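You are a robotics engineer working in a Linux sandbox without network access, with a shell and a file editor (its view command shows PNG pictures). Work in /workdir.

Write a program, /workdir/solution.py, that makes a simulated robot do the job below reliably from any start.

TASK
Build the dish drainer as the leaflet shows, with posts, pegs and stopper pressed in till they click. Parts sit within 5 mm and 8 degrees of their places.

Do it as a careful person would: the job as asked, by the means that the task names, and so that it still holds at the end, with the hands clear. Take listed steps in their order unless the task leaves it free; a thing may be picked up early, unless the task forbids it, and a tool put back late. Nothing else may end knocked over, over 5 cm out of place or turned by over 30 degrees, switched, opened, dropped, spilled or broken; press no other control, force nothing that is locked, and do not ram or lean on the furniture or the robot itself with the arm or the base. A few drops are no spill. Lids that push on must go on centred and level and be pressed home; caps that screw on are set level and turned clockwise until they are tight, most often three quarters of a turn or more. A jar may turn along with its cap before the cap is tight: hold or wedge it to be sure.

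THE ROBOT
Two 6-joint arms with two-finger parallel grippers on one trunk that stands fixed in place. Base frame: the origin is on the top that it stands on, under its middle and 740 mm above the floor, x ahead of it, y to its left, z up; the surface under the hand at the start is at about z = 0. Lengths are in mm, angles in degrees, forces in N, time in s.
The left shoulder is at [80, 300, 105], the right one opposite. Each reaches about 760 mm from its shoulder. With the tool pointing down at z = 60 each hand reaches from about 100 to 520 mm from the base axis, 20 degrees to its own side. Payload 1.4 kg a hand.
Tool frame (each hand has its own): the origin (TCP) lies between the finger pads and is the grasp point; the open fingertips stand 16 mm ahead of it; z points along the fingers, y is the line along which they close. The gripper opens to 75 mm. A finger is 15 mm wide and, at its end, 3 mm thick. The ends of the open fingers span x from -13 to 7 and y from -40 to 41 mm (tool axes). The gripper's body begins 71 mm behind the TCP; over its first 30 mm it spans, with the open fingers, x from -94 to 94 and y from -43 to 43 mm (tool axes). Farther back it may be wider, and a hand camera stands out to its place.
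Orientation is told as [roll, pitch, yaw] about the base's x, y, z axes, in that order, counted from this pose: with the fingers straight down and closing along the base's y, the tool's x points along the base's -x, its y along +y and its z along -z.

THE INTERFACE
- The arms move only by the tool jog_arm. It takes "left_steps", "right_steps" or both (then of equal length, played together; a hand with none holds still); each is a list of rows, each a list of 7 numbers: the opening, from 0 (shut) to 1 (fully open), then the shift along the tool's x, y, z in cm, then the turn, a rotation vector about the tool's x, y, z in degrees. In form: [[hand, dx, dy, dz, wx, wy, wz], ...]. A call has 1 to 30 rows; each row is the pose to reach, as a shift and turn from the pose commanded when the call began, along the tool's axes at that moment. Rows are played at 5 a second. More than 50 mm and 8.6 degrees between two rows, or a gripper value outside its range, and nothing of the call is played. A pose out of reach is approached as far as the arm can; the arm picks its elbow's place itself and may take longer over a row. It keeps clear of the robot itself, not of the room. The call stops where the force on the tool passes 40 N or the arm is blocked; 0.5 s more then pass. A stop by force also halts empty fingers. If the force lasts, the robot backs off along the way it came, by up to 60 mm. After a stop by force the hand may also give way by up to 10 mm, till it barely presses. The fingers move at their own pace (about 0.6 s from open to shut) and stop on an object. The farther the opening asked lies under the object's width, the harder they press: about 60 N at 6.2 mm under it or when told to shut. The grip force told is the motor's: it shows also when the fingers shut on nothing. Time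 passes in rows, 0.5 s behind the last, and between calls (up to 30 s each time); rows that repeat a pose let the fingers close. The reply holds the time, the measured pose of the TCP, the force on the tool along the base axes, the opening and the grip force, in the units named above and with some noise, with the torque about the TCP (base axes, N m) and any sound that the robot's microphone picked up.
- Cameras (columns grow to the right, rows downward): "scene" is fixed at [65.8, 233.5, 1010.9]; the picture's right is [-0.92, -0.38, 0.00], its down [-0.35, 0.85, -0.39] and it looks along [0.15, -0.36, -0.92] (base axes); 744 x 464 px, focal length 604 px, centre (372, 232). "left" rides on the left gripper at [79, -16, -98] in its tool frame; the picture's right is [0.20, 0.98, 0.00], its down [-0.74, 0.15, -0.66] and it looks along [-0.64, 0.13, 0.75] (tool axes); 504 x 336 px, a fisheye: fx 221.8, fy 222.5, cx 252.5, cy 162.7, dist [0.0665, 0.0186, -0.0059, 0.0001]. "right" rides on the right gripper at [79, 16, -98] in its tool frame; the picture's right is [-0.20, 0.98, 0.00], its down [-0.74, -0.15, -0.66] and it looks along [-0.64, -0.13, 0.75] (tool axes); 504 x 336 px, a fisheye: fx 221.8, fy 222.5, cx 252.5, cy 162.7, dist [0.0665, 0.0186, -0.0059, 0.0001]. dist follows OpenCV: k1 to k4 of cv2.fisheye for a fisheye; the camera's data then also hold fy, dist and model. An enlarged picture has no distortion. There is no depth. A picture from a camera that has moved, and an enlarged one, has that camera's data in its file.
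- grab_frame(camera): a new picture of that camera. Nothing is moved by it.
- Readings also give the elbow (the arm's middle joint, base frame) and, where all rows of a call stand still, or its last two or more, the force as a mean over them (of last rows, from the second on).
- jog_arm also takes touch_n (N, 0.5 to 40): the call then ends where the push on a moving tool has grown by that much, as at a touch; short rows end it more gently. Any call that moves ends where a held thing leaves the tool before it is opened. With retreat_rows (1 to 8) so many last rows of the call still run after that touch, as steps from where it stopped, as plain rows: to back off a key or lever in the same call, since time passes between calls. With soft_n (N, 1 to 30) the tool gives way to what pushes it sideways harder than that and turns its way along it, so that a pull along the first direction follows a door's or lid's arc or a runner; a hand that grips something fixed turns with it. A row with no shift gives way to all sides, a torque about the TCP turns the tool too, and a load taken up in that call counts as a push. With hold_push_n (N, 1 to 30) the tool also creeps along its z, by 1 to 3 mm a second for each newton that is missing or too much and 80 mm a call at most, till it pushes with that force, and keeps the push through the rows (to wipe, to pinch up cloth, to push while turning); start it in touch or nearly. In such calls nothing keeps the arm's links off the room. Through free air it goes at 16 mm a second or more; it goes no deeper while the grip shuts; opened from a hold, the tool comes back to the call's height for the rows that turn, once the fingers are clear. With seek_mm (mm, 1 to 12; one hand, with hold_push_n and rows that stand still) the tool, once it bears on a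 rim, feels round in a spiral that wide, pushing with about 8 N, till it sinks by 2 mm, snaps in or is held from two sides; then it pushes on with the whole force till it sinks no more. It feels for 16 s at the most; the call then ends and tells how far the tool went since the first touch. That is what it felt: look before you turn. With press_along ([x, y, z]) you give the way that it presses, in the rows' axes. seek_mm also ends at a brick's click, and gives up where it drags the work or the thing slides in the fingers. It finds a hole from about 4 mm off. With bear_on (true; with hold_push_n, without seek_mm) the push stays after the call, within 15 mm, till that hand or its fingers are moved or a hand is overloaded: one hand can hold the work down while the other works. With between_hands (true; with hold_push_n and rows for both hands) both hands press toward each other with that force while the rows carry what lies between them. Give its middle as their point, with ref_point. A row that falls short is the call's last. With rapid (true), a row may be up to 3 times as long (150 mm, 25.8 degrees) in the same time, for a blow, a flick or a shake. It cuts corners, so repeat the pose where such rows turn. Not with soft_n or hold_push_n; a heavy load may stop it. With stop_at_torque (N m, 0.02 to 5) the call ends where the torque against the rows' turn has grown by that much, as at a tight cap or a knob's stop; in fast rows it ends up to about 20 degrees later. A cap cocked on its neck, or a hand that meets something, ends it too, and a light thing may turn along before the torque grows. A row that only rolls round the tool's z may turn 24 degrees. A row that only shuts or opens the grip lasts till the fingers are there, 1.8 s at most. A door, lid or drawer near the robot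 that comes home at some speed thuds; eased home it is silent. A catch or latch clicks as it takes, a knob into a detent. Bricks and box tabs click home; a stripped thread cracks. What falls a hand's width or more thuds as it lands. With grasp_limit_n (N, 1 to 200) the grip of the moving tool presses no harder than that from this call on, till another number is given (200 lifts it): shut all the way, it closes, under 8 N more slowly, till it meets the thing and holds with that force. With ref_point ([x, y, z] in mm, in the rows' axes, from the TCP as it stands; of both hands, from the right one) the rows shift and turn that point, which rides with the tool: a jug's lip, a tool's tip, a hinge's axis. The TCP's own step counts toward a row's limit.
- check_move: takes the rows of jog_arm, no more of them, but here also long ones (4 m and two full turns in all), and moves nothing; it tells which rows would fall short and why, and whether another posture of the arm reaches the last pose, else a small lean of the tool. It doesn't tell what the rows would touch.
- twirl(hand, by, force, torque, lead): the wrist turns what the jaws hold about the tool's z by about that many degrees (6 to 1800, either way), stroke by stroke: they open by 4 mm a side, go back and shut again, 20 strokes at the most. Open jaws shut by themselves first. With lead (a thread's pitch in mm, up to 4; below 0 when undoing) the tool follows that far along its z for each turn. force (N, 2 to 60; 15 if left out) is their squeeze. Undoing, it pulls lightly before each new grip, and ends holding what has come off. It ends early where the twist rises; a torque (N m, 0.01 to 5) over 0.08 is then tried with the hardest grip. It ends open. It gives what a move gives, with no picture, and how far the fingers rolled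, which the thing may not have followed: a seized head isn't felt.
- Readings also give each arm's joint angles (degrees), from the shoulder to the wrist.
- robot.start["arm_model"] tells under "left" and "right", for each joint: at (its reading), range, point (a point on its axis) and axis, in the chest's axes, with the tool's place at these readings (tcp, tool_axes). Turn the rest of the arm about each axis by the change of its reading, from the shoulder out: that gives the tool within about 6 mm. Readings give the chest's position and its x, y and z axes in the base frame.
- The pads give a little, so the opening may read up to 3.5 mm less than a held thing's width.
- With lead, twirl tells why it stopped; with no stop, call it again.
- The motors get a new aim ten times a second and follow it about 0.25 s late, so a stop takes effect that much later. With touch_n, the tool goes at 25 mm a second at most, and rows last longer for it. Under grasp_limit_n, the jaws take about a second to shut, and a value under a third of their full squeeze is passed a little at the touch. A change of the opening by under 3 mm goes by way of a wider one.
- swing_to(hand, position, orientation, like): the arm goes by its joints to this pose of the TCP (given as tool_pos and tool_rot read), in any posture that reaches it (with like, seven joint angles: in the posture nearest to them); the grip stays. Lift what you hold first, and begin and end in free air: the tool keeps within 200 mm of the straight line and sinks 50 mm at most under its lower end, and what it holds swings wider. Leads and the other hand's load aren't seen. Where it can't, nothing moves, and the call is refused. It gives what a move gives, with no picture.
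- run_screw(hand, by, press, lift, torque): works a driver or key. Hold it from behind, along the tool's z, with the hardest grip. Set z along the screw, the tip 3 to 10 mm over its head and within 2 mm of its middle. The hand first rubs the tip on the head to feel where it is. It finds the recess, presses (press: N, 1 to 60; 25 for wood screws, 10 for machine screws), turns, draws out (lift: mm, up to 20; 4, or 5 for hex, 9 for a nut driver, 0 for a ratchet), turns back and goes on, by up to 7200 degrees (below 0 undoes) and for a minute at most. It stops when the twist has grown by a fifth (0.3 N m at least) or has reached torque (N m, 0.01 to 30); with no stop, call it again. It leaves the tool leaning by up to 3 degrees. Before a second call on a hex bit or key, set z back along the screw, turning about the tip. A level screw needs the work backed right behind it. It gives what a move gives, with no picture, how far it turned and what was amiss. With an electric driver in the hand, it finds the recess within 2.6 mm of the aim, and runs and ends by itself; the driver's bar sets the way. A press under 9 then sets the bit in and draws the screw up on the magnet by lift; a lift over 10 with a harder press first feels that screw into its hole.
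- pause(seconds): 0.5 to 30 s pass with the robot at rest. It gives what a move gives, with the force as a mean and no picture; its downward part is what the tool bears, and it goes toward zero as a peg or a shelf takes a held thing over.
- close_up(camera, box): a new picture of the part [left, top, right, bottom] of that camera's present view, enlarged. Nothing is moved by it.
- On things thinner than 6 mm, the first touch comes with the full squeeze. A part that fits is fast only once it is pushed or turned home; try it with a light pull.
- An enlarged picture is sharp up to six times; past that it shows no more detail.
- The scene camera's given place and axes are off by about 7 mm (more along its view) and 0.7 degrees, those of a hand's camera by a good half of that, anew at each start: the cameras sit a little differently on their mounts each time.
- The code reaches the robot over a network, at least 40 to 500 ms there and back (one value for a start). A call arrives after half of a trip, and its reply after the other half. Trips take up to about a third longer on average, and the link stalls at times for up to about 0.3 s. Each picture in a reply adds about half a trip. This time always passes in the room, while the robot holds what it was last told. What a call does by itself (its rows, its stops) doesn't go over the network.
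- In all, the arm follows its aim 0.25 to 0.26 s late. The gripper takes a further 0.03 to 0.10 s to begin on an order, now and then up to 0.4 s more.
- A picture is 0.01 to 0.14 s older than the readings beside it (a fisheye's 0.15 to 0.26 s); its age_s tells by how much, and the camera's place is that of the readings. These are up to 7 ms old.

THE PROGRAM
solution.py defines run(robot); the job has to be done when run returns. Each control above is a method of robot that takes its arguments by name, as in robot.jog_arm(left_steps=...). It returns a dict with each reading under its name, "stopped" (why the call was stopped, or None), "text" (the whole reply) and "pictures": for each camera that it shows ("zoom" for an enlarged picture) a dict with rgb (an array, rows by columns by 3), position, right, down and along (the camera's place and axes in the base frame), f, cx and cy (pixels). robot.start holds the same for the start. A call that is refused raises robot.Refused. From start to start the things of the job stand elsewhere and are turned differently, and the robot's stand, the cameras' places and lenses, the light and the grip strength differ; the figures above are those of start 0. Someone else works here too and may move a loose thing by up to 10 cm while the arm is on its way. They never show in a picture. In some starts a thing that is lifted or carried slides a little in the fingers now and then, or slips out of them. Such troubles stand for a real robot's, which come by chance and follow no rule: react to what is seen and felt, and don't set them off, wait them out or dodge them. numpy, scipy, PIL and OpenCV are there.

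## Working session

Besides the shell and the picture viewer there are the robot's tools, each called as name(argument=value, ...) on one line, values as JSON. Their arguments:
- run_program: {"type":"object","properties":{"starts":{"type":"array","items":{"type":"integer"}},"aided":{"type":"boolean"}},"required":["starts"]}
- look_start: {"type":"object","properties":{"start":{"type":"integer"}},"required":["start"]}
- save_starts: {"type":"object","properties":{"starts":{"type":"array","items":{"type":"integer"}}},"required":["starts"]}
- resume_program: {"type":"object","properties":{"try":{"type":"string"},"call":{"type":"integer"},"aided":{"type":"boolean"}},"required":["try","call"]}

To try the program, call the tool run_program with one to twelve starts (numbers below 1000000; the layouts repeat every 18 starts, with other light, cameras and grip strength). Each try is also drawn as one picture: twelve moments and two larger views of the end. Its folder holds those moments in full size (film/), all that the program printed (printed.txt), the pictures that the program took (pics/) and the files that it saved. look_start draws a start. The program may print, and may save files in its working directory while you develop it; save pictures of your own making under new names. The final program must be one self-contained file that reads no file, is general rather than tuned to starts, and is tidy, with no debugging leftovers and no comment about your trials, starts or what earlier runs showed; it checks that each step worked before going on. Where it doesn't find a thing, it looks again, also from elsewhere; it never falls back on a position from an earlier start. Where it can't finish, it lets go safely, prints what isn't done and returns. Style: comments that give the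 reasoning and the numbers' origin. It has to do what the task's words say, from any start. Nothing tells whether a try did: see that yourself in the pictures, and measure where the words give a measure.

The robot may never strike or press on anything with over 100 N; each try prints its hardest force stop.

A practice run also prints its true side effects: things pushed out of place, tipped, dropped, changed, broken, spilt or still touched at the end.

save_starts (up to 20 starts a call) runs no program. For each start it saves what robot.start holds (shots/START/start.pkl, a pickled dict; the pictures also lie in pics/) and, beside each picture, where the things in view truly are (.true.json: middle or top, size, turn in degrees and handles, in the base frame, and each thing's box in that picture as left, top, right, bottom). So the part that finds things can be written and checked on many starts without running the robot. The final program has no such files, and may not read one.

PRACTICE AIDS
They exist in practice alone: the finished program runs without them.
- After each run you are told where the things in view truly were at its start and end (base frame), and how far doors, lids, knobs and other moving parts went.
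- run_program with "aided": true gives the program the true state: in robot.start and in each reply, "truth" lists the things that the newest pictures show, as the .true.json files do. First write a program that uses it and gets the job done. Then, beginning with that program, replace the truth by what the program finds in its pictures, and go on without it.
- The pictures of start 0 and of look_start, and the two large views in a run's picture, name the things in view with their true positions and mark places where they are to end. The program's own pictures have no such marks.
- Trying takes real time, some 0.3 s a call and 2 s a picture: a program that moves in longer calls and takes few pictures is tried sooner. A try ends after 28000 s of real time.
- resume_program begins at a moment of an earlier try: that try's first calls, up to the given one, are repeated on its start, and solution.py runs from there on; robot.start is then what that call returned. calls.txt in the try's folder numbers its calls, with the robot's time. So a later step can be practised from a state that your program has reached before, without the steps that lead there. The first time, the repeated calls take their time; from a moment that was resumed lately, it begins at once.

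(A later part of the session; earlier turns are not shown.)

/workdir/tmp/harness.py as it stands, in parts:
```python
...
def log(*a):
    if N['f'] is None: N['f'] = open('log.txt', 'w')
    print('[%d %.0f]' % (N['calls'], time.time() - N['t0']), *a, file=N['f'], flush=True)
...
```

```bash
cd /workdir && cat src/a_base.py src/g_plan.py
```

```text
import math
from functools import cache, cached_property

import numpy as np
import cv2
from scipy.linalg import block_diag
from scipy.spatial.distance import cdist
from scipy.spatial.transform import Rotation

# ---------------------------------------------------------------- rigid motions


def rot(vec):
    """Rotation matrix of a rotation vector in radians."""
    return cv2.Rodrigues(np.asarray(vec, float).reshape(3, 1))[0]


def rotvec(R):
    v = 0.5 * np.array([R[2, 1] - R[1, 2], R[0, 2] - R[2, 0], R[1, 0] - R[0, 1]])
    sine, cosine = math.sqrt(v @ v), 0.5 * (R[0, 0] + R[1, 1] + R[2, 2] - 1)
    if cosine < -0.9:  # near half a turn, v loses the axis
        return Rotation.from_matrix(R[:3, :3]).as_rotvec()
    return v * math.atan2(sine, cosine) / max(sine, 1e-15)


def pose(p=(0, 0, 0), R=None):
    T = np.eye(4)
    T[:3, 3] = p
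    if R is not None:
        T[:3, :3] = R
    return T


def inv(T):
    return pose(-T[:3, :3].T @ T[:3, 3], T[:3, :3].T)


def apply(T, pts):
    return np.asarray(pts, float) @ T[:3, :3].T + T[:3, 3]


def rz(deg):
    return rot([0, 0, math.radians(deg)])


def ry(deg):
    return rot([0, math.radians(deg), 0])


def rx(deg):
    return rot([math.radians(deg), 0, 0])


def flat(x, y, yaw=0.0, z=0.0):
    """Pose of an upright thing."""
    return pose([x, y, z], rz(yaw))


def yaw_of(T):
    return math.degrees(math.atan2(T[1, 0], T[0, 0]))


def wrap(deg, period=360.0):
    return (deg + period / 2) % period - period / 2


def unit(v):
    v = np.asarray(v, float)
    return v / np.maximum(np.linalg.norm(v, axis=-1, keepdims=True), 1e-9)


def gap(A, B):
    """Distance (mm) and angle (degrees) between two poses."""
    return (float(np.linalg.norm(A[:3, 3] - B[:3, 3])),
            math.degrees(np.linalg.norm(rotvec(A[:3, :3].T @ B[:3, :3]))))


def blend(A, B, s):
    R = A[:3, :3] @ rot(s * rotvec(A[:3, :3].T @ B[:3, :3]))
    return pose(A[:3, 3] + s * (B[:3, 3] - A[:3, 3]), R)


def raised(T, dz):
    return pose([0, 0, dz]) @ T


DOWN = np.diag([-1.0, 1.0, -1.0])  # the tool's axes at roll = pitch = yaw = 0


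def read_pose(reply, hand):
    R = Rotation.from_euler('xyz', reply[hand + '_tool_rot'], degrees=True).as_matrix()
    return pose(reply[hand + '_tool_pos'], R @ DOWN)


def tool_pose(p, yaw, lean=0.0):
    """Tool at p with its back towards heading `yaw`; `lean` swings the fingers that way."""
    return pose(p, rz(yaw) @ ry(-lean) @ DOWN)


# ---------------------------------------------------------------- planning

FAR = 40.0    # gaps wider than this don't matter
HOVER = 14.0  # a part arrives this far above its hole
# A rail is let go a little above its seat, since the fingertips reach almost to its underside.
EARLY = {'long rail': 1.0, 'short rail': 4.5}


def solid_gaps(balls, solids):
    gaps = np.full(len(balls), FAR)
    for T, half, r in solids:
        d = np.abs((balls[:, :3] - T[:3, 3]) @ T[:3, :3]) - half
        gaps = np.minimum(gaps, np.linalg.norm(np.maximum(d, 0), axis=1) + np.minimum(d.max(1), 0) - r - balls[:, 3])
    return gaps


def placed(kind, T):
    return [(T @ S, half, r) for S, half, r in SOLIDS[kind]]


def hidden(world, point, eyes, but):
    """Which of these cameras have a known thing in their line of sight to the point."""
    line = (point + unit(eyes - point)[:, None] * np.arange(15, 150, 5)[:, None]).reshape(-1, 3)
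    solids = [solid for t in world.known() if t is not but and gap(t.pose(), pose(point))[0] < 200
              for solid in placed(t.kind, t.pose())]
    return solid_gaps(np.c_[line, np.zeros(len(line))], solids).reshape(len(eyes), -1).min(1) < 4


class Room:
    """All that one arm has to keep clear of, as groups of solids."""

    def __init__(self, world, arm, but=(), other_arm=True):
        self.arm = arm
        things = [t for t in world.known() if t not in but and t.parent is not arm]
        other = world.other(arm)
        groups = [placed(t.kind, t.pose()) for t in things]
        groups += [MAST, FEET[other.name]]
        if other_arm:
            groups.append([slab(b[:3], [b[3] + 15] * 3, b[3] + 15) for b in other.bulk(other.true_angles(), False)])
        else:  # wherever it is sent, its upper arm stands about here
            groups.append([rod(other.base + [0, 0, 100], other.base + [0, 0, 400], 125)])
        if world.jars:  # the jars, and beyond them the rest of that kit with its leaflet
            edge = min(jar[1] for jar in world.jars)
            groups += [placed('jar', flat(x, y)) for x, y, _ in world.jars]
            groups.append([slab((420, edge + 330, 0), (280, 300, 140)), slab((640, edge + 300, 0), (110, 300, 270))])
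        if not world.leaflet.known:  # its foot is nowhere nearer than 480
            groups += [placed('leaflet', flat(480, y)) for y in (-400, 0, 400)]
        a, b = world.wall or np.array([(0, -440, 0), (1, -440, 0)])  # if unseen, as near as the arm's foot allows
        groups.append([slab(a - (0, 95, 0), (900, 100, 2000), 0, rz(math.degrees(math.atan2(*(b - a)[1::-1]))))])
        groups.append([slab((780, 0, 0), (100, 2000, 2000))])  # the back wall, nowhere nearer than 680
        self.groups = groups
        self.bounds = []
        for solids in groups:
            reach = np.array([[T[:3, 3] + s * (np.abs(T[:3, :3]) @ half + r) for s in (-1, 1)] for T, half, r in solids])
            self.bounds.append((reach[:, 0].min(0) - FAR, reach[:, 1].max(0) + FAR))

    def gaps(self, q, opening, load=None):
        """For each posture: the gap to each group, to the arm's own foot and upper arm, and to the table."""
        hand, limbs = self.arm.balls(q, opening)
        frames = links(self.arm.base, q)
        if load is not None:
            hand = np.concatenate([hand, carried(frames[6], load)], 1)
        balls = np.concatenate([hand, limbs], 1).reshape(-1, 4)
        low, high = (balls[:, :3] - balls[:, 3:]).T, (balls[:, :3] + balls[:, 3:]).T
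        columns = []
        for solids, (lo, hi) in zip(self.groups, self.bounds):
            near = np.flatnonzero((low[2] < hi[2]) & (high[0] > lo[0]) & (low[0] < hi[0]) & (high[1] > lo[1]) & (low[1] < hi[1]))
            gaps = np.full(len(balls), FAR)
            if len(near):
                gaps[near] = solid_gaps(balls[near], solids)
            columns.append(gaps.reshape(len(q), -1).min(1))
        columns.append(solid_gaps(hand.reshape(-1, 4), FEET[self.arm.name]).reshape(len(q), -1).min(1))
        up = (hand[..., :3] - frames[1][:, None, :3, 3]) @ frames[1][:, :3, :3]
        up[..., 2] -= np.clip(up[..., 2], 0, UPPER)
        columns.append((np.linalg.norm(up, axis=-1) - hand[..., 3] - 51).min(1))  # with the margin that the robot keeps
        columns.append((hand[..., 2] - hand[..., 3]).min(1) + 1.5)  # fingertips may graze the table
        return np.minimum(np.stack(columns, 1), FAR)

    def leeway(self, q):
        return leeway(q - self.arm.belief.x[self.arm.own[:6]])

    def route(self, start, goal, opening, load=None):
        """Joint angles from start to goal with the gap at each; straight if that is free, else over via points."""
        ends = np.array([start, goal])
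        end_gaps = self.gaps(ends, opening, load).min(1)
        if end_gaps[1] < -2:
            log('  route blocked', np.round(self.gaps(ends, opening, load)[1]))  # dbg
            return None
        end_points = links(self.arm.base, ends)[6][:, :3, 3]

        def leg(a, b, step):
            q = np.linspace(a, b, int(sweep(self.arm.base, a, b) / step) + 2)
            gaps = self.gaps(q, opening, load).min(1)
            away = np.linalg.norm(links(self.arm.base, q)[6][:, None, :3, 3] - end_points, axis=-1)
            # Near an end that is itself tight, it is enough for the gap to grow.
            return q, gaps, (gaps - np.minimum((end_gaps + 0.12 * away).min(1) - 1.5, 22)).min()

        rng = np.random.default_rng(0)
        tries = [[]]
        for k in range(400):  # raising the shoulder or the elbow lifts the hand
            size = math.radians(3 + k / 8)
            lifts = [-size * rng.uniform([0, -0.3, -0.5, 0, 0, 0], [0, 1.3, 1.3, 0, 0, 0])
                     + size * rng.normal(size=6) * [0.2, 0, 0, 0.4, 0.3, 0.5] * (k % 2) for _ in range(2)]
            shares = rng.uniform(0, 0.3, 2) * (k % 3 == 0)
            vias = [start + shares[0] * (goal - start) + lifts[0], goal + shares[1] * (start - goal) + lifts[1]]
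            tries.append([np.clip(v, JOINT_LOW + 0.1, JOINT_HIGH - 0.1) for v in vias])
        best = None
        for vias in tries:
            stops = [start, *vias, goal]
            worst = 0.0
            for a, b in zip(stops, stops[1:]):
                worst = min(worst, leg(a, b, 14)[2])
                if best and worst <= best[0]:
                    break
            else:
                best = worst, stops
            if best[0] >= 0:
                break
        legs = [leg(a, b, 5)[:2] for a, b in zip(best[1], best[1][1:])]
        least = min(gaps.min() for _, gaps in legs)
        log('  route', len(legs), round(best[0], 1), round(least, 1), end_gaps)  # dbg
        return legs if least > min(end_gaps.min() - 1.5, 6) else None


def sweep(base, a, b):
    """About how far, in mm, the hand's parts travel from posture a to b."""
    T = links(base, np.linspace(a, b, 4))[6]
    shift = np.linalg.norm(np.diff(T[:, :3, 3], axis=0), axis=1).sum()
    return max(shift, 160 * np.abs(b - a).max())


class Grasp:
    """The tool's pose in the part's frame, the part's width there, and how much less it is liked."""

    def __init__(self, kind, G, width, cost, spare=6.0):
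        self.kind, self.G, self.width, self.cost = kind, G, width, cost
        self.opening = min(width + 2 * spare, 75.0)

    def moved(self, G):
        return Grasp(self.kind, G, self.width, self.cost, (self.opening - self.width) / 2)

    @cached_property
    def back(self):
        """How far back along its axis the open hand is clear of the part by more than it may be off."""
        balls = finger_balls(self.opening)
        balls = np.vstack([balls, balls * [1, 0, 1, 1]])
        return next((d for d in range(30, 90, 6)
                     if solid_gaps(carried(self.G @ pose((0, 0, -d)), balls), SOLIDS[self.kind]).min() > 10), 90)

    @cached_property
    def balls(self):
        """The hand, open and shut, in the part's frame. Its big parts get a margin."""
        palm = palm_balls(self.opening, 0) + [0, 0, 0, 10]
        return carried(self.G, np.vstack([finger_balls(self.opening), finger_balls(self.width), palm]))


def rail_grasps(kind, step, leans, width, height, turn):
    """Across a rail that is that wide and high as it lies, with the fingertips 3 mm short of the table."""
    hole, found = TIPS[kind][0, 0], []
    for x in np.linspace(4 - hole, hole - 4, int(2 * hole / step) + 1):
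        for lean in leans:
            z = 3 + 16 * math.cos(math.radians(lean)) + 6 * abs(math.sin(math.radians(lean))) - height / 2
            # Near the middle, an error in the hand's turn counts least; the camera sees 80 mm to its side.
            cost = (lean / 30) ** 2 + (x / 75) ** 2 + 0.7 * soft(x + hole, 70, 100) + abs(turn) / 30
            found.append(Grasp(kind, pose((x, 0, RAIL / 2), rx(turn)) @ tool_pose((0, 0, z), 0, lean), width, cost, 4.0))
    return found


def upright_grasps(kind):
    found = []
    if kind in PLUGGED:
        # Height, width there, and a cost: high grips guide the plug less well and are for tight places.
        spots = {'post': [(44, 16, 0)], 'peg': [(50, 15.7, 0), (68, 15, 0.3), (86, 14.5, 0.8)],
                 'stopper': [(38, 14.4, 0), (42, 14.4, 2), (46, 14.4, 5)]}[kind]
        found = [Grasp(kind, tool_pose((0, 0, height), 0, lean), width, cost + ((lean - 12) / 18) ** 2, 4 if cost > 1 else 6)
                 for height, width, cost in spots for lean in (-20, -10, 0, 5, 10, 20, 28, 35, 42, 50)]
    elif kind == 'hoop':  # across the top bar, about which the hand may also roll
        for y, z, rolls in ((0, 74, (0, 15, -15, 30, -30, 42, -42)), (-30, 69, (0,)), (30, 69, (0,))):
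            found += [Grasp(kind, pose((0, y, z), ry(roll)) @ tool_pose((0, 0, 0), 90, lean), 10,
                            ((lean - 5) / 25) ** 2 + (roll / 25) ** 2 + abs(y) / 30, 4.5)
                      for roll in rolls for lean in (-30, -15, 0, 10, 20, 30, 40)]
    elif kind == 'cup':  # round the whole cup, or pinching one wall
        for yaw, half in ((0, 27), (90, 23)):
            for lean in (-30, -15, 0, 12, 24, 35, 45):
                cost = ((lean - 8) / 25) ** 2
                found.append(Grasp(kind, tool_pose((0, 0, 74), yaw, lean), 2 * half, cost))
                found += [Grasp(kind, flat(0, 0, yaw) @ tool_pose((0, s * (half - 1.5), 79), 0, lean), 2.5, cost + 1.5, 7)
                          for s in (1, -1)]
    else:
        found = rail_grasps(kind, 14, (-30, -15, 0, 12, 24, 35, 45), 18, RAIL, 0)
    return found


def lying_grasps(kind):
    """Grasps for a part that has toppled. The other hand then has to take it over."""
    if kind in RAILS:
        return [g for turn in (90, -90) for g in rail_grasps(kind, 39, (-25, 0, 25), RAIL, 18, turn)]
    # Where on the part, the hand's heading, the width there, and how high that spot lies above the table.
    spots = {'stopper': [((0, 0, 4), 0, 10, 11), ((0, 0, 30), 0, 14.4, 7.5)],
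             'post': [((0, 0, z), 0, width, 8) for z, width in ((5, 10), (24, 16), (43, 16), (72, 8.2))],
             'peg': [((0, 0, z), 0, width, 7.5) for z, width in ((24, 16.7), (55, 15.5), (88, 14.4))],
             'hoop': [((0, y, z), 0, 10, 5.5) for y in (LEG, -LEG) for z in (25, 45)],
             'cup': [((0, 0, z), yaw, width, 20) for z in (18, 50) for yaw, width in ((0, 51), (90, 43))]}[kind]
    found = []
    for at, yaw, width, height in spots:
        for slant in (-30, -15, 0, 15, 30):
            reach = min((height - 1 - 6 * abs(math.sin(math.radians(slant)))) / math.cos(math.radians(slant)), 16)
            found += [Grasp(kind, tool_pose(at, yaw, side * (90 + slant)) @ pose((0, 0, reach - 16)), width,
                            3 + (slant / 25) ** 2, 5) for side in (1, -1)]
    if kind == 'hoop':
        found += [Grasp(kind, pose((0, 0, 75.5), ry(roll)) @ tool_pose((0, 0, 12.5), 90, lean), 10, 3.5, 5)
                  for roll in (90, -90) for lean in (-15, 0, 15)]
    if kind == 'cup':  # upside down
        found += [Grasp(kind, tool_pose((0, 0, 8), yaw, 180 + slant), width, 3 + (slant / 25) ** 2)
                  for yaw, width in ((0, 50), (90, 42)) for slant in (-30, -15, 0, 15, 30)]
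    return found


@cache
def grasps(kind):
    return upright_grasps(kind) + lying_grasps(kind)


def spins(kind, step=15):
    """The turns after which a part looks the same."""
    return np.array([flat(0, 0, a) for a in range(0, 360, step if kind in PLUGGED else 180)])


def crowding(gaps, ease):
    """A cost for gaps under 10 mm. The last column is the table, which fingertips may come close to."""
    blocked = (gaps.min(1) < 0.5 - ease) | (gaps[:, -1] < -2.5)
    eased = gaps + np.eye(gaps.shape[1])[-1] * 7
    return np.where(blocked, np.inf, 6 * (np.maximum(1 - eased / 10, 0) ** 2).sum(1))


def rate(world, arm, part, T, options, lift, ease=0.0):
    """For each grasp: the cost of handling the part at pose T, and the best of its spins.

    All shapes have a few mm of margin; `ease` gives up that much of it, and some of the joints' leeway.
    """
    turns, bold = spins(part.kind), min(ease, 3)
    room = Room(world, arm, [part], other_arm=False)
    costs = np.full((len(options), len(turns)), np.inf)
    own = placed(part.kind, T)
    for k, grasp in enumerate(options):
        at, balls = T @ turns @ grasp.G, carried(T @ turns, grasp.balls[grasp.balls[:, 3] < 12])
        ok = np.flatnonzero((at[:, 2, 2] < -0.55) & ((balls[..., 2] - balls[..., 3]).min(1) > -1 - bold))
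        if not len(ok):
            continue
        steps = [at @ pose((0, 0, -share * grasp.back)) for share in (0, 0.5, 1)] + [raised(at, lift / 2), raised(at, lift)]
        q = angles(arm.base, np.array(steps))
        room_left = room.leeway(q).min(0)
        ok = ok[room_left[ok] > 4 - bold]
        if not len(ok):
            continue
        cost = 3 * soft(room_left[ok], 18, 4) ** 2 + ((q[0, ok, 4:] / [0.8, 1.6]) ** 2).sum(1)
        empty = q[:3, ok].reshape(-1, 6)
        itself = solid_gaps(arm.balls(empty, grasp.opening)[0].reshape(-1, 4), own).reshape(3, len(ok), -1).min((0, 2))
        gaps = np.vstack([room.gaps(empty, grasp.opening), room.gaps(q[3:, ok].reshape(-1, 6), grasp.width)])
        cost += crowding(gaps.reshape(5, len(ok), -1).min(0), ease)
        if part.kind in PLUGGED:  # the hand's camera should see the plug
            cost += 4 * hidden(world, T[:3, 3] + (0, 0, lift - 5), (steps[-1][ok] @ arm.camera.local)[:, :3, 3], part)
        costs[k, ok] = np.where(itself > 1 - bold, cost, np.inf)
    return costs.min(1), turns[costs.argmin(1)]


def lift_of(part):
    """How far a part has to rise to be clear of its hole, or of what it rests on."""
    return 12 + (DEPTH[part.kind] if part.parent or part.astray else 10)


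def rate_putting(world, arm, part, seat, options, ease=0.0):
    early = EARLY.get(part.kind, 0.0)
    return rate(world, arm, part, raised(world.tray.pose() @ seat, early), options, DEPTH[part.kind] + HOVER - early, ease)


def ball_gap(A, B):
    return (cdist(A[:, :3], B[:, :3]) - A[:, 3:] - B[:, 3]).min()


def sharing(first, second):
    """For each spin of the second grasp: the cost of having both hands on the part."""
    gaps = np.array([ball_gap(first.balls, B) for B in carried(spins(first.kind, 45), second.balls)])
    return np.where(gaps > 1, 10 + 8 * soft(gaps, 14, 0) ** 2, np.inf)


@cache
def sharing_table(kind):
    options = grasps(kind)
    table = np.full((len(options),) * 2, np.inf)
    for i, j in zip(*np.triu_indices(len(options), 1)):
        table[i, j] = table[j, i] = sharing(options[i], options[j]).min()
    return table


def onward(world, arm, part, seat, handovers, ease):
    """For each grasp in this arm: the cost of getting the part into its seat with up to so many handovers."""
    options = grasps(part.kind)
    costs = rate_putting(world, arm, part, seat, options, ease)[0]
    if handovers:
        later = onward(world, world.other(arm), part, seat, handovers - 1, ease)
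        costs = np.minimum(costs, (sharing_table(part.kind) + later).min(1))
    return costs + [grasp.cost for grasp in options]


class Plan:
    """One arm takes a part; `spin` turns the part's frame to the grasp's. In a handover, the giver has a posture too."""

    def __init__(self, cost, part, arm, grasp, spin, giving=None):
        self.cost, self.part, self.arm, self.grasp, self.spin, self.giving = cost, part, arm, grasp, spin, giving
        self.back = grasp.back if giving is None else grasp.back + 25


def plan_picking(world, part, seat, handovers, ease, tried):
    """The cheapest way over both arms and all grasps to pick up a part for that seat, or None.

    `tried` counts how often each arm and grasp has been planned for that seat; repeats cost more.
    """
    best, options = None, grasps(part.kind)
    for arm in world.arms.values():
        total, turns = rate(world, arm, part, part.pose(), options, lift_of(part), ease)
        if np.isfinite(total).any():
            total += onward(world, arm, part, seat, handovers, ease) + [1.5 * tried.count((arm, g)) for g in options]
            k = int(total.argmin())
            if np.isfinite(total[k]) and (best is None or total[k] < best.cost):
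                best = Plan(float(total[k]), part, arm, options[k], turns[k])
    return best


def meeting_place(world, giver, held, grasp, spin):
    """A plan for the other arm to take the giver's part with that grasp, somewhere in the air; or None."""
    taker, part, n = world.other(giver), giver.held, 6000
    rng = np.random.default_rng(0)
    T = np.tile(np.eye(4), (n, 1, 1))
    T[:, :3, :3], T[:, :3, 3] = Rotation.random(n, rng).as_matrix(), rng.uniform((220, -120, 150), (380, 120, 300), (n, 3))
    back = pose((0, 0, -grasp.back - 25))
    moves = [(arm, angles(arm.base, np.array([T @ G, T @ G @ back])), Room(world, arm, [part], False))
             for arm, G in ((giver, held.G), (taker, spin @ grasp.G))]
    room_left = np.min([room.leeway(q).min(0) for _, q, room in moves], 0)
    # Low and near the robot, a part that falls does least harm.
    cost = 3 * soft(room_left, 45, 8) ** 2 + T[:, 2, 3] / 150 + T[:, 0, 3] / 150
    for k in np.argsort(np.where(room_left > 8, cost, np.inf))[:min(80, (room_left > 8).sum())]:
        giving, (taking, waiting) = moves[0][1][0, k], moves[1][1][:, k]
        if (all(room.gaps(q[:, k], 60, arm.load()).min() > 25 for arm, q, room in moves)
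                and ball_gap(np.vstack(taker.balls(waiting, grasp.opening)), giver.bulk(giving, False)) > 19
                and ball_gap(taker.balls(taking, grasp.opening)[1], giver.bulk(giving)) > 25
                and ball_gap(giver.balls(giving, held.opening)[1], taker.bulk(taking)) > 25):
            return Plan(float(cost[k]), part, taker, grasp, spin, giving)
    return None


def plan_handover(world, giver, held, seat):
    """How the other arm takes over the giver's part so that it gets nearer to its seat, or None."""
    part = giver.held
    options, turns = grasps(part.kind), spins(part.kind, 45)
    shared = np.array([sharing(held, grasp) for grasp in options])
    for ease in (0.0, 3.0):
        total = shared + onward(world, world.other(giver), part, seat, 1, ease)[:, None]
        for k in np.argsort(total, axis=None)[:min(30, np.isfinite(total).sum())]:
            plan = meeting_place(world, giver, held, options[k // len(turns)], turns[k % len(turns)])
            if plan:
                return plan
    return None


def plan_unloading(world, arm, standing):
    """A tool pose that brings the held part down to just above an empty piece of the table, or None.

    With `standing` the part is upright there; else it comes down as it is held.
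    """
    spots = GRID[::10, ::10].reshape(-1, 2)
    spots = spots[(spots[:, 0] > 110) & (spots[:, 1] < world.left_edge() - 70) & (np.linalg.norm(spots - arm.base[:2], axis=1) < 520)]
    facing = np.array([flat(*p, math.degrees(math.atan2(*(p - arm.base[:2])[::-1]))) for p in spots])
    if standing:
        holds = [flat(0, 0, turn) @ inv(arm.held.relative()) for turn in range(0, 360, 20)]
    else:
        holds = [tool_pose((0, 0, 0), turn, lean) for lean in (0, 20) for turn in range(-90, 91, 30)]
    balls, room, best = np.vstack([arm.load(), finger_balls(arm.opening)]), Room(world, arm, other_arm=False), (-9, None)
    for hold in holds:
        down = carried(hold, balls)
        T = facing @ raised(hold, 1.5 - (down[:, 2] - down[:, 3]).min())
        q = angles(arm.base, np.array([T, raised(T, 50)]))
        ok = np.flatnonzero(room.leeway(q).min(0) > 8)
        if len(ok):
            gaps = room.gaps(q[:, ok].reshape(-1, 6), arm.opening + 14, arm.load())[:, :-1].reshape(2, len(ok), -1).min((0, 2))
            # Roomy, at a handy reach, and towards the middle, where both arms get at it.
            merit = (gaps - np.abs(spots[ok, 1]) / 100 - np.abs(np.linalg.norm(spots[ok] - arm.base[:2], axis=1) - 340) / 15
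                     - 3 * (q[0, ok, 4:] ** 2).sum(1))
            merit[gaps < 4] = -np.inf
            best = max(best, (merit.max(), T[ok[merit.argmax()]]), key=lambda option: option[0])
    return best[1]


def vantage(world, arm, point, seed, distance, unlike=None):
    """A posture from which the hand's camera has the point in plain view, with its cost; or None.

    It looks past the other arm if that one is at work, and from another side than a camera at `unlike`.
    """
    rng, n = np.random.default_rng(seed), 5000
    other = world.other(arm)
    slant, far = np.radians(rng.uniform(0, 65 if other.held else 50, n)), distance * rng.uniform(0.75, 1.3, n)
    looks = Rotation.from_euler('ZYZ', np.c_[rng.uniform(0, 2 * np.pi, n), np.pi - slant,
                                             rng.uniform(0, 2 * np.pi, n)]).as_matrix()
    C = np.tile(np.eye(4), (n, 1, 1))
    C[:, :3, 3] = point - looks[:, :, 2] * far[:, None]
    C[:, :3, :3] = looks @ rx(-19)  # the clear part of the picture lies 19 degrees above its middle
    T = C @ inv(arm.camera.local)
    q = angles(arm.base, T)
    room = Room(world, arm, other_arm=bool(other.held))
    cost = ((slant / 0.45) ** 2 + ((far / distance - 1) / 0.25) ** 2 + ((q[:, 4:] / [0.7, 2.0]) ** 2).sum(1)
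            + 0.4 * np.abs(q - arm.q).max(1) + 4 * soft(-arm.side * T[:, 1, 3], 0, 150) + rng.uniform(0, 0.5, n))
    if unlike is not None:
        cost += 8 * soft(looks[:, :, 2] @ unit(point - unlike), 0.6, 0.95)
    # At 150 mm the fingers pass over all that may stand unseen on the table.
    ok = np.flatnonzero((room.leeway(q) > 6) & (T[:, 2, 3] > 150) & (T[:, 0, 3] < 480))
    if other.held:
        balls = np.vstack(other.balls(other.true_angles(), other.opening))
        along = np.maximum((point - balls[:, :3]) @ looks[ok, :, 2].T, 0)
        aside = np.sqrt(np.maximum(((point - balls[:, :3]) ** 2).sum(1)[:, None] - along ** 2, 0))
        ok = ok[(aside - balls[:, 3:] > 6 + 0.08 * along).all(0)]
    if unlike is not None and len(ok):
        cost[ok] += 12 * hidden(world, point, C[ok, :3, 3], other.held)
    ok = ok[np.argsort(cost[ok])[:150]]
    if len(ok):
        ok = ok[room.gaps(q[ok], 75).min(1) > 25]
    return (float(cost[ok[0]]), q[ok[0]]) if len(ok) else None


def arm_gap(a, qa, b, qb):
    """The least gap between arm a in each of its postures and arm b in any of its own."""
    return np.array([ball_gap(A, b.bulk(qb).reshape(-1, 4)) for A in a.bulk(qa)])


def parking(world, arm, heading, postures):
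    """A high, drawn-in posture near that heading which leaves the other arm room for its postures."""
    q = np.radians([[h, shoulder, elbow, 92, 0, 0] for h in range(-90, 91, 10) for shoulder, elbow in ((-14, 92), (-45, 90))])
    want = 0.5 * (arm.q[0] + 0.3 * arm.side) if heading is None else math.radians(heading)
    gaps = Room(world, arm, other_arm=False).gaps(q, 75, arm.load()).min(1)
    cost = np.abs(q[:, 0] - want) - 0.3 * q[:, 1] + 10 * soft(gaps, 35, 0) ** 2 + 100 * (gaps < 8)
    return q[(cost + 10 * soft(arm_gap(arm, q, world.other(arm), postures), 120, 0) ** 2).argmin()]
```

```bash
cd /workdir && cat src/h_hand.py src/i_look.py
```

```text
# ---------------------------------------------------------------- moving a hand

class Trouble(Exception):
    """A step didn't work; the text says why."""


class Hand:
    """Drives one arm to true poses, making up for its errors and for the friction in its joints."""

    RUN_UP = np.radians([0.5, 0.35, 0.5, 0.8, 0.9, 1.2])  # more than each joint's friction and play

    def __init__(self, robot, world, name):
        self.robot, self.world, self.name, self.arm = robot, world, name, world.arms[name]
        self.command = self.arm.read   # rows count from the commanded pose, so it is kept track of
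        self.grip, self.grasp = 75.0, None
        # A joint comes to rest short of its command by bias + way * band; both are learnt on the way.
        self.way, self.bias = np.zeros(6), np.zeros(6)
        self.band = np.radians([0.12, 0.2, 0.25, 0.4, 0.38, 0.6])
        self.reply, self.clicks = robot.start, 0

    def call(self, control, **args):
        try:
            self.reply = getattr(self.robot, control)(**args)
        except self.robot.Refused as why:
            raise Trouble(str(why)) from why
        self.world.absorb(self.reply)
        self.clicks += 'snap' in self.reply['text'] or 'click' in self.reply['text']
        return self.reply

    def force(self):
        return np.array(self.reply[self.name + '_ft_force'])

    def play(self, poses, **options):
        """Plays commanded poses as rows; returns why the robot stopped, or None."""
        for k in range(0, len(poses), 30):
            steps = [inv(self.command) @ T for T in poses[k:k + 30]]
            rows = [[self.grip / 75, *(D[:3, 3] / 10), *np.degrees(rotvec(D))] for D in steps]
            reply = self.call('jog_arm', **{self.name + '_steps': np.array(rows).tolist()}, **options)
            stopped = reply['stopped'] or ('out of reach' if 'out of reach' in reply['text'] else None)
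            self.command = poses[k + len(steps) - 1]
            if stopped and not options:
                log('  STOP', brief(reply['text']))  # dbg
                self.anchor()
            self.check_load()
            if stopped:
                return stopped
        return None

    def check_load(self):
        """Shut fingers that have lost their part close all the way."""
        part = self.arm.held
        if part and self.grip == 0 and self.arm.opening < self.grasp.width / 4:
            self.arm.held = None
            part.lose()
            raise Trouble('the %s slipped out of the fingers' % part.kind)

    def anchor(self):
        """After a push or a stop the commanded pose is unknown; a swing on the spot sets it anew."""
        T = self.arm.read
        try:
            self.call('swing_to', hand=self.name, position=T[:3, 3].tolist(),
                      orientation=Rotation.from_matrix(T[:3, :3] @ DOWN).as_euler('xyz', degrees=True).tolist(),
                      like=list(self.reply[self.name + '_joint angles']))
        except Trouble:  # refused; after a stop the command is the reading anyway
            log('  swing refused')  # dbg
            pass
        self.command = T

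    def follow(self, path, rest=4):
        """Goes through true postures, one a row, and comes to rest at the last."""
        arm, poses, goals = self.arm, [], []
        last, moved = arm.true_angles(), np.zeros(6, bool)
        for q in path:
            going = np.abs(q - last) > math.radians(0.03)
            self.way, last, moved = np.where(going, np.sign(q - last), self.way), np.where(going, q, last), moved | going
            goals.append(arm.reading_for(q, self.way))
            aim = goals[-1] + self.bias + self.way * self.band
            T = links(arm.base, aim)[6]
            before = poses[-1] if poses else self.command
            shift, turn = gap(before, T)
            n = int(max(shift / 45, turn / 8)) + 1  # a row may be 50 mm and 8.6 degrees
            poses += [blend(before, T, (k + 1) / n) for k in range(n)]
        if len(goals) > 2:
            arm.pass_through(goals[len(goals) // 2])
            arm.pass_through(goals[-1] - self.way * math.radians(0.3) * moved)
        stopped = self.play(poses + poses[-1:] * rest)
        if stopped:
            raise Trouble(stopped)
        lag = goals[-1] - arm.q
        if rest >= 4: log('   lag', np.degrees(lag), self.way * moved, 'band', np.degrees(self.band), 'bias', np.degrees(self.bias), self.force())  # dbg
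        if rest >= 4 and np.abs(lag).max() > math.radians(2.5):  # friction makes for 1 degree at the most
            raise Trouble('something holds the %s arm back' % self.name)
        if rest >= 4 and np.linalg.norm(self.force()) < 5:  # in touch, the lag tells nothing about friction
            surprise = np.clip(lag, -0.01, 0.01) * moved
            self.bias += 0.35 * surprise
            self.band = np.clip(self.band + 0.2 * self.way * surprise, 0.0005, 0.025)

    def straight(self, A, B, step):
        """True postures along the straight line from A to B, both included."""
        shift, turn = gap(A, B)
        n = int(max(shift, 3 * turn) / step) + 1
        path = angles(self.arm.base, np.array([blend(A, B, k / n) for k in range(n + 1)]))
        if leeway(self.arm.reading_for(path[1:])).min() < -3:
            raise Trouble('out of reach')
        return path

    def line(self, T, step=10.0, rest=4):
        self.follow(self.straight(self.arm.pose(), T, step)[1:], rest)

    def approach(self, A, B, step=8.0):
        """Goes to A and on to B. Friction holds a joint short of its aim, so each gets a run-up from a known side."""
        path = self.straight(A, B, min(step, 0.6 * gap(A, B)[0]))
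        travel = path[-1] - path[0]
        way = np.where(travel < -0.25 * self.RUN_UP, -1, 1)
        path[:2] -= np.outer([1, 0.5], way * np.maximum(self.RUN_UP - way * travel, 0))
        self.follow([*self.straight(self.arm.pose(), A, 12)[1:-1], path[0], *path])

    def rise(self, height):
        q, more = self.arm.true_angles(), height - self.arm.pose()[2, 3]
        if more > 0:
            self.follow(np.linspace(q, lifted(self.arm.base, q, more), int(more / 15) + 2)[1:], rest=0)

    def withdraw(self):
        """Gets up and away from wherever a step has failed."""
        arm = self.arm
        self.anchor()
        try:
            self.fingers(0.0 if arm.held else max(self.grip, min(arm.opening + 10, 75)))
            if arm.held or arm.pose()[2, 3] < 140:
                self.line(raised(arm.pose(), 35) if arm.held else arm.pose() @ pose((0, 0, -35)), rest=0)
        except Trouble:  # the part is gone, or the arm is at a limit; the shoulder can still lift it
            pass
        self.rise(230 if arm.held else 190)

    def travel(self, goal, rest=4):
        """Moves to the true posture `goal` round all that is in the way, more slowly where it is tight."""
        arm = self.arm
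        legs = Room(self.world, arm).route(arm.true_angles(), goal, max(self.grip, arm.opening), arm.load())
        if legs is None:
            raise Trouble('no free way for the %s arm' % self.name)
        path = []
        for q, gaps in legs:
            T = links(arm.base, q)[6]
            pace = np.clip(0.9 * np.array([gaps[max(k - 6, 0):k + 8].min() for k in range(len(q))]), 10, 36)
            rows = [max(d / v, a / 7, 60 * np.abs(b).max() / 8)
                    for (d, a), v, b in zip(map(gap, T, T[1:]), pace, np.diff(q, axis=0))]
            clock = np.r_[0, np.cumsum(rows)]
            ticks = np.linspace(0, clock[-1], int(clock[-1]) + 2)[1:]
            path += list(np.stack([np.interp(ticks, clock, q[:, j]) for j in range(6)], 1))
            path += path[-1:] * (2 if gaps[-1] < FAR else 0)  # the arm trails its command and would cut the corner
        self.follow(path, rest)

    def downward(self):
        """The true way down, in the axes of the rows."""
        arm = self.arm
        lower = arm.reading_for(angles(arm.base, raised(arm.pose(), -12)), arm.way)
        return unit(self.command[:3, :3].T @ (links(arm.base, lower)[6] - arm.read)[:3, 3])

    def sink(self, depth):
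        """Goes straight down and leaves the sideways aim alone, so that no joint has to turn back."""
        down = self.downward()
        poses = [self.command @ pose(d * down) for d in np.linspace(0, depth, int(abs(depth) / 4) + 2)[1:]]
        stopped = self.play(poses + poses[-1:] * 3)
        if stopped:
            raise Trouble(stopped)

    def push(self, force, rows, **options):
        """Presses straight down with that force."""
        self.play([self.command] * rows, hold_push_n=force, press_along=self.downward().tolist(), **options)

    def fingers(self, opening):
        self.grip = opening
        self.play([self.command] * 2)

    def let_go(self):
        self.arm.held = None
        self.fingers(self.grasp.opening)


# ---------------------------------------------------------------- looking

NUDGED = spread((1.5, 1.5, 0.1), (0.05, 0.05, 0.5))  # how far a thing shifts as it is worked on
STRAYED = spread((7, 7, 2), (0.5, 0.5, 4))           # how far round its place a picture is searched
GRIPPED = spread((0.9, 0.4, 1.1), (2.0, 0.6, 0.6))   # a part in the fingers, in the tool's axes
SLID = spread((4, 1, 5), (3, 8, 2))                  # the same, if it has slid


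def in_hand(cov, part):
    """A covariance along the tool's axes, for the part that the tool holds."""
    return moved_to(cov, inv(part.relative()))


class Lookout:
    """Takes pictures, moves the hands' cameras to good views, and keeps the belief up to date."""

    def __init__(self, robot):
        self.robot, self.world = robot, World(robot.start)
        self.hands = {name: Hand(robot, self.world, name) for name in BASES}
        self.views = 0  # seeds the choice of views, so that a second look comes from elsewhere

    def other(self, hand):
        return next(h for h in self.hands.values() if h is not hand)

    def park(self, hand, heading=None, way=None):
        """Draws a hand in, clear of the other arm and of the `way` that one is about to go."""
        postures = self.world.other(hand.arm).true_angles()[None] if way is None else way
        try:
            hand.travel(parking(self.world, hand.arm, heading, postures), rest=0)
        except Trouble:  # it stays where it is, and the other arm's routes go round it
            log(' park failed', sys.exc_info()[1])  # dbg
            pass

    def go(self, hand, q):
        """Travels to a posture. The other arm steps out of the way, unless it holds something."""
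        arm, other = hand.arm, self.other(hand)
        way = np.linspace(arm.true_angles(), q, 5)
        if not other.arm.held and arm_gap(other.arm, other.arm.true_angles()[None], arm, way)[0] < 70:
            self.park(other, way=way)
        hand.travel(q)

    def draw_near(self, hand, goal, thing):
        """Travels to the tool pose goal() by that thing; if that is tight for what is known, with a look from above first."""
        arm = hand.arm
        q = angles(arm.base, goal())
        doubt = self.world.doubt(arm, q, thing)
        room = Room(self.world, arm, other_arm=False).gaps(q[None], max(hand.grip, arm.opening), arm.load()).min()
        log(' near', round(doubt, 1), round(room, 1))  # dbg
        if room < 4 * doubt - 3:
            self.go(hand, lifted(arm.base, q, 45))
            self.correct(self.look(hand.name))
        self.go(hand, angles(arm.base, goal()))

    def look(self, camera):
        pic = self.robot.grab_frame(camera=camera)['pictures'][camera]
        arm = self.world.arms.get(camera)
        if arm:  # the arm may have crept on since its last reading
            arm.absorb(View.placed(pic) @ inv(arm.camera.local))
        shot = Shot(self.world, camera, pic)
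        keep(self, shot, pic)  # dbg
        return shot

    def zoom(self, shot, point, size):
        """A close-up of a picture just taken, which shows `size` mm round that point."""
        half = max(size * shot.view.f[0] / np.linalg.norm(point - shot.pose()[:3, 3]), 35)
        middle = np.clip(shot.pixels(point), half, [shot.view.w - half, shot.view.h - half])
        box = [int(v) for v in np.r_[middle - half, middle + half]]
        pic = self.robot.close_up(camera=shot.name, box=box)['pictures']['zoom']
        close = Shot(self.world, shot.name, pic, shot)
        keep(self, close, pic)  # dbg
        return close

    def view(self, point, distance=380.0, hands=None, unlike=None):
        """A picture of that point from whichever free hand gets the better view; None if neither gets there."""
        self.views += 1
        options = [(vantage(self.world, hand.arm, point, self.views, distance, unlike), hand)
                   for hand in hands or self.hands.values() if not hand.arm.held]
        for _, q, hand in sorted([(*found, hand) for found, hand in options if found], key=lambda option: option[0]):
            try:
                self.go(hand, q)
                if hand.grip < 75:  # out of the picture's middle
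                    hand.fingers(75.0)
                return self.look(hand.name)
            except Trouble:
                log(' view failed', sys.exc_info()[1])  # dbg
                continue
        return None

    def observe(self, shot, thing, wider=None, along=(), least=0.45):
        """Corrects the belief by the thing's edges; `wider` is how far it may have strayed meanwhile."""
        world = self.world
        fit = world.match(shot, thing, along=along)
        if wider is not None and (fit.share < 0.75 or thing.kind in RAILS):
            other = world.match(shot, thing, wider, along)
            # A rail that has shifted lengthwise still matches in all but its ends.
            needed = 0.05 if thing.kind in RAILS else 0.12
            if other.share > max(fit.share + needed, least) and other.count > fit.count + 3 and other.surprise < 20:
                log('  WIDER', thing.kind, round(fit.share, 2), fit.count)  # dbg
                thing.loosen(wider)
                fit = other
        before = inv(shot.pose()) @ thing.pose()  # dbg
        if fit.shows(least):
            world.accept(shot, thing, fit)
        log('  see', shot.name, thing.kind, round(fit.share, 2), fit.count, twist(before, fit.T) * [1, 1, 1, 57, 57, 57], thing.pose()[:3, 3], fit.shows(least))  # dbg
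        return fit

    def observe_loose(self, shot, thing, least=0.45):
        """The same for a thing on the table, with what stands in it."""
        wider = level(TUMBLED if thing.astray else STRAYED, thing.pose())
        return self.observe(shot, thing, wider, self.world.standing_in(thing), least)

    def in_sight(self, shot, thing):
        corners = np.vstack(thing.shape.pieces)
        return shot.shows(apply(thing.pose(), np.vstack([corners, (corners + corners.mean(0)) / 2]))).mean()

    def landmarks(self, shot, least):
        """The things on the table of which the picture should show that share."""
        return [t for t in self.world.loose() if t.known and t is not self.world.leaflet and self.in_sight(shot, t) > least]

    def correct(self, shot, but=None):
        """Corrects the camera's arm, and the things, by all that is in sight."""
        for thing in self.landmarks(shot, 0.4):
            if thing is not but:
                self.observe(shot, thing, along=self.world.standing_in(thing), least=0.5)

    def review(self, shot, but=(), reach=2000.0):
        """Notices which of the things within reach of the camera have been moved."""
        for thing in self.landmarks(shot, 0.6):
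            if thing not in but and gap(thing.pose(), shot.pose())[0] < reach:
                fit = self.world.match(shot, thing, along=self.world.standing_in(thing))
                if fit.share < 0.6: log('  review', shot.name, thing.kind, round(fit.share, 2), fit.total)  # dbg
                if fit.share < 0.45 and self.observe_loose(shot, thing, 0.6).denies():
                    log('  LOST', thing.kind)  # dbg
                    thing.lose()

    def missing(self):
        return [t for t in self.world.loose() if not t.known and not t.given_up]

    def take_stock(self, shot):
        """Corrects the known things by this picture, and looks for the others in it."""
        world, failed = self.world, set()
        self.correct(shot)
        find_jars(world, shot)
        for thing in self.missing():
            # The leaflet is found by the tray, and its pictures could pass for the smaller parts.
            needs = {'leaflet': world.tray, 'stopper': world.leaflet, 'short rail': world.leaflet}.get(thing.kind)
            if needs not in self.missing() and thing.kind not in failed and not search(world, shot, thing):
                failed.add(thing.kind)
        show(self, shot)  # dbg

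    def overview(self, scene=None):
        """A scene picture of the whole table: the arms step aside twice."""
        for headings in ({'left': 40, 'right': 70}, {'right': -50, 'left': -10}):
            for name, heading in headings.items():
                self.park(self.hands[name], heading)
            shot = self.look('scene')
            scene = shot.fill_from(scene) if scene else shot
        return scene

    def least_seen(self, sought, doubt):
        """The middle of the piece of table where the sought thing most likely is, given what was seen of each."""
        world, x, y = self.world, GRID[..., 0], GRID[..., 1]
        free = (x > -40) & (x < 560) & (y > world.right_edge() + 10) & (y < min([jar[1] for jar in world.jars] + [380]))
        likely = 0.02 + (sought.last is not None and np.exp(-((GRID - sought.last[:2, 3]) ** 2).sum(-1) / 150 ** 2))
        things = [] if sought.astray else world.known()  # a dropped part may lie on other things
        solids = FEET['left'] + FEET['right'] + MAST + [s for t in things for s in placed(t.kind, t.pose())]
        free[free] = solid_gaps(np.c_[GRID[free], np.full(free.sum(), 10.0), np.zeros(free.sum())], solids) > 5
        blurred = cv2.GaussianBlur(doubt * free * likely, (0, 0), 40 / CELL)
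        return np.r_[GRID[np.unravel_index((blurred * free).argmax(), x.shape)], 10]

    def look_round(self, scene):
        """Takes stock in a scene picture, then looks from above at hints, or where least was seen, till nothing is missing."""
        world, doubt, shot = self.world, np.ones(GRID.shape[:2]), scene
        for turn in range(20):
            if shot:
                strays = [t for t in self.missing() if t.astray]
                self.take_stock(shot)
                close = 1.0 if shot is scene else np.linalg.norm(GRID - shot.pose()[:2, 3], axis=-1) < 330
                doubt *= 1 - (0.6 if strays else 0.9) * close * from_above(shot, unexplained(world, shot), 10)
                for part in strays:
                    if part.known and part.parent is None:
                        self.confirm(part, shot.pose()[:3, 3])
            world.leaflet.given_up |= turn == 8  # it is then kept clear of wherever it could be
            if not self.missing():
                return
            sought = max(self.missing(), key=lambda t: t.hint[0])
            if sought.hint[1] is not None and turn % 3 != 2:
                at, sought.hint = sought.hint[1], (0.0, None)
            else:
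                at = self.least_seen(sought, doubt)
            log(' look at', at, [t.kind for t in self.missing()])  # dbg
            doubt *= 1 - 0.6 * (np.linalg.norm(GRID - at[:2], axis=-1) < 70)
            shot = self.view(at, 280.0 if sought.astray else 380.0)
        lost = self.missing()
        for thing in lost:
            thing.given_up = True
        raise Trouble('not found: ' + ', '.join(t.kind for t in lost))

    def confirm(self, part, first):
        """A second view, from another side than `first`, tells how high a stray part lies."""
        shot = self.view(apply(part.pose(), np.vstack(part.shape.pieces)).mean(0), 280.0, unlike=first)
        if shot:
            if self.observe_loose(shot, part).denies():
                part.lose()
            show(self, shot)  # dbg

    def survey(self):
        world = self.world
        for name in BASES:
            world.calibrate(Shot(world, name, self.robot.start['pictures'][name]))
        scene = Shot(world, 'scene', self.robot.start['pictures']['scene'])
        find_wall(world, scene)
        for hand in self.hands.values():  # up, before anything is known of what stands round the hands
            hand.rise(190)
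        scene = self.overview(scene)
        find_wall(world, scene)
        self.look_round(scene)
        # Each arm's errors are learnt from a safe height before it goes down.
        for name, thing in (('left', world.holder), ('right', world.tray)):
            shot = self.view(thing.pose()[:3, 3] - [30, 0, 0], hands=[self.hands[name]])
            if shot:
                self.take_stock(shot)
```

```bash
cd /workdir && cat > tmp/lg.sh <<'EOF'
#!/bin/bash
# lg.sh RUN|RUN_startK FROM TO [see|all]
f=$(ls -d /workdir/runs/$1* | head -1)/log.txt
awk -v a=${2:-0} -v b=${3:-99999} '{n=substr($1,2)+0; if($1 !~ /^\[/ || (n>=a && n<=b)) print}' $f | if [ -z "$4" ]; then grep -v -e '   lag' -e '  try' -e '  route [0-9]' -e 'text {' -e '  see'; elif [ "$4" = see ]; then grep -v -e '   lag' -e '  try' -e '  route [0-9]'; else cat; fi | cut -c1-230
EOF
tmp/lg.sh 023_start19 0 75 | head -90; grep -n -e TROUBLE -e LOST -e STOP -e MARK runs/023_start19/log.txt | cut -c1-160 | grep -v 'MARK trouble' | head -70
```

```text
[0 2]   wall [array([ 100. , -508.5,    0. ]), array([ 500. , -508.5,    0. ])] 0.03547423346000805
[8 21]   wall [array([ 100., -510.,    0.]), array([ 500., -510.,    0.])] 0.04338643254046459
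[8 35]  look at [102.42 -74.88   8.08] ['long rail']
[15 71] PLAN stopper left 28.4 [ 0.  0. 42.] [ 0.67  0.   -0.74] [420.09 236.34  -0.01] [-0. -0.  1.] 
[15 71]  near 2.8 -15.2
[15 71]   route blocked [40. 40. 40. 40. 40. 40. 40. 40. 40. 40. 40. 40. 40. 40. 40. 40. 40. 40. 40. 35. 40. -5. 31. 40. 40. 40. 40. 40.  8. 22. 40. 40. 40. 40. 40.]
[15 71] TROUBLE no free way for the left arm
[15 71] MARK trouble
[20 83] PLAN stopper right 28.5 [ 0.  0. 46.] [ 0.77  0.   -0.64] [420.09 236.34  -0.01] [-0. -0.  1.] 
[20 83]  near 6.6 -10.1
[21 88]   route blocked [40. 40. 40. 40. 40. 40. 40. 40. 40. 40. 40. 40. 40. 40. 40. 40. 40. 40. 40. 35. 36. -6. 34. 40. 40. 40. 40. 40.  8. 40. 40. 40. 40. 40. 40.]
[21 88] TROUBLE no free way for the right arm
[21 88] MARK trouble
[26 97] PLAN stopper left 29.9 [ 0.  0. 42.] [ 0.67  0.   -0.74] [420.09 236.34  -0.01] [-0. -0.  1.] 
[26 97]  near 3.0 -15.2
[26 97]   route blocked [40. 40. 40. 40. 40. 40. 40. 40. 40. 40. 40. 40. 40. 40. 40. 40. 40. 40. 40. 35. 40. -5. 31. 40. 40. 40. 40. 40.  8. 22. 40. 40. 40. 40. 40.]
[26 97] TROUBLE no free way for the left arm
[26 97] MARK trouble
[31 109] PLAN stopper right 30.0 [ 0.  0. 46.] [ 0.77  0.   -0.64] [420.09 236.34  -0.01] [-0. -0.  1.] 
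[31 109]  near 6.6 -10.1
[31 109]   route blocked [40. 40. 40. 40. 40. 40. 40. 40. 40. 40. 40. 40. 40. 40. 40. 40. 40. 40. 40. 35. 36. -6. 34. 40. 40. 40. 40. 40.  8. 40. 40. 40. 40. 40. 40.]
[31 109] TROUBLE no free way for the right arm
[31 109] MARK trouble
[36 119] PLAN stopper left 30.4 [ 0.  0. 46.] [ 0.67  0.   -0.74] [420.09 236.34  -0.01] [-0. -0.  1.] 
[36 119]  near 3.0 -15.2
[36 119]   route blocked [40. 40. 40. 40. 40. 40. 40. 40. 40. 40. 40. 40. 40. 40. 40. 40. 40. 40. 40. 37. 40. -3. 32. 40. 40. 40. 40. 40.  8. 22. 40. 40. 40. 40. 40.]
[36 119] TROUBLE no free way for the left arm
[36 119] MARK trouble
[41 131] PLAN stopper right 30.6 [ 0.  0. 42.] [ 0.77  0.   -0.64] [420.09 236.34  -0.01] [-0. -0.  1.] 
[41 131]  near 6.6 -13.6
[41 131]   route blocked [40. 40. 40. 40. 40. 40. 40. 40. 40. 40. 40. 40. 40. 40. 40. 40. 40. 40. 40. 33. 34. -7. 34. 40. 40. 40. 40. 40.  8. 40. 40. 40. 40. 40. 40.]
[41 131] TROUBLE no free way for the right arm
[41 131] MARK trouble
[46 143] PLAN stopper left 31.4 [ 0.  0. 42.] [ 0.67  0.   -0.74] [420.09 236.34  -0.01] [-0. -0.  1.] 
[46 143]  near 3.0 -15.2
[46 143]   route blocked [40. 40. 40. 40. 40. 40. 40. 40. 40. 40. 40. 40. 40. 40. 40. 40. 40. 40. 40. 35. 40. -5. 31. 40. 40. 40. 40. 40.  8. 22. 40. 40. 40. 40. 40.]
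[46 143] TROUBLE no free way for the left arm
[46 143] MARK trouble
[46 143] MARK done 0 stopper
[47 148] PLAN hoop right 1.0 [ 0.  0. 74.] [ 0.    0.17 -0.98] [ 262.23 -337.36    7.1 ] [0. 0. 1.] 
[47 148]  near 2.3 13.3
[49 154]  pre [-2.11 -3.26 -1.32  0.73  0.02 -0.  ]
[50 157]  at [ 0.86 -0.16  1.12 -0.14 -0.2  -0.04] [0.4 0.8 1.6]
[51 159]  shut 9.0 [ 1.01 -0.15  1.01 -0.13 -0.31  0.05] [-0.7  1.3  2.8]
[52 161]  put cost [0.09]
[52 161]  near 2.5 14.0
[55 176]  tips [[-2.0, 1.0, 26.0], [-1.0, 1.0, 24.6]] 0.75
[56 180]  aim  [[-0.1, -1.9, 17.6], [-0.2, -1.9, 18.0]]
[57 182]  tips [[1.3, -1.7, 16.6], [1.0, -1.7, 17.0]] 0.74
[58 185]  aim  [[-0.2, -1.6, 18.3], [0.1, -1.6, 18.7]]
[59 187]  tips [[0.0, -2.0, 18.0], [0.2, -2.0, 18.5]] 0.74
[60 191]  aim  [[-0.2, -0.6, 17.8], [-0.2, -0.6, 18.0]]
[61 192]  tips [[0.1, -0.7, 17.2], [-0.0, -0.7, 17.4]] 0.74
[62 197]  pushed [[0.1, -0.5, -0.6], [-0.1, -0.5, -0.7]] [3.4 0.9 7.1] True
[62 197]  in [[0.1, -0.5, -0.6], [-0.1, -0.5, -0.7]] [3.4 0.9 7.1] True
[66 204] MARK done 1 hoop
[67 207] PLAN hoop right 2.0 [ 0.  0. 74.] [ 0.    0.17 -0.98] [ 295.66 -339.7     7.18] [0. 0. 1.] 
[67 207]  near 1.4 16.0
[69 214]  pre [ 1.   -0.13 -1.48  0.24 -0.06 -0.21]
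[70 217]  at [ 0.23 -0.61 -0.48 -0.21 -0.07  0.16] [0.4 0.8 1.4]
[71 220]  shut 8.7 [ 0.07 -0.76 -0.64 -0.3  -0.08  0.18] [-2.5  0.6  1.4]
[72 222]  put cost [1.1]
[72 222]  near 1.4 14.0
[75 236]  tips [[-0.7, -0.8, 27.3], [-0.4, -0.7, 27.0]] 0.74
62:[15 71] TROUBLE no free way for the left arm
68:[21 88] TROUBLE no free way for the right arm
73:[26 97] TROUBLE no free way for the left arm
78:[31 109] TROUBLE no free way for the right arm
83:[36 119] TROUBLE no free way for the left arm
88:[41 131] TROUBLE no free way for the right arm
93:[46 143] TROUBLE no free way for the left arm
95:[46 143] MARK done 0 stopper
131:[66 204] MARK done 1 hoop
167:[86 263] MARK done 2 hoop
195:[102 315] MARK done 3 hoop
231:[122 376] MARK done 4 hoop
267:[142 439] MARK done 5 hoop
303:[161 512] MARK done 6 hoop
336:[180 579] MARK done 7 post
365:[197 643] MARK done 8 post
380:[204 672]   STOP heard: thud / stopped in row 23 (left hand): the held thing left the tool; the commanded pose is now the measured one
381:[205 673] TROUBLE the post slipped out of the fingers
543:[264 851] TROUBLE not found: post
577:[289 930] MARK done 9 post
578:[290 932] TROUBLE no way to take the post
580:[298 943] TROUBLE no way to take the post
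582:[304 950] TROUBLE no way to take the post
584:[309 956] TROUBLE no way to take the post
586:[314 963] TROUBLE no way to take the post
588:[319 969] TROUBLE no way to take the post
590:[324 975] TROUBLE no way to take the post
592:[324 975] MARK done 10 post
619:[340 1039] MARK done 11 peg
650:[359 1126] MARK done 12 peg
682:[378 1202] MARK done 13 cup
714:[398 1281] MARK done 14 cup
888:[461 1496] TROUBLE not found: post
920:[481 1561]   STOP stopped in row 4 (left hand): the held thing left the tool; the commanded pose is now the measured one
921:[482 1563] TROUBLE stopped in row 4 (left hand): the held thing left the tool; the commanded pose is now the measured one
984:[521 1714] MARK done 0 stopper
985:[522 1716] TROUBLE no way to take the post
987:[530 1726] TROUBLE no way to take the post
989:[537 1734] TROUBLE no way to take the post
991:[544 1742] TROUBLE no way to take the post
993:[551 1750] TROUBLE no way to take the post
995:[557 1757] TROUBLE no way to take the post
997:[563 1764] TROUBLE no way to take the post
999:[563 1764] MARK done 10 post
```

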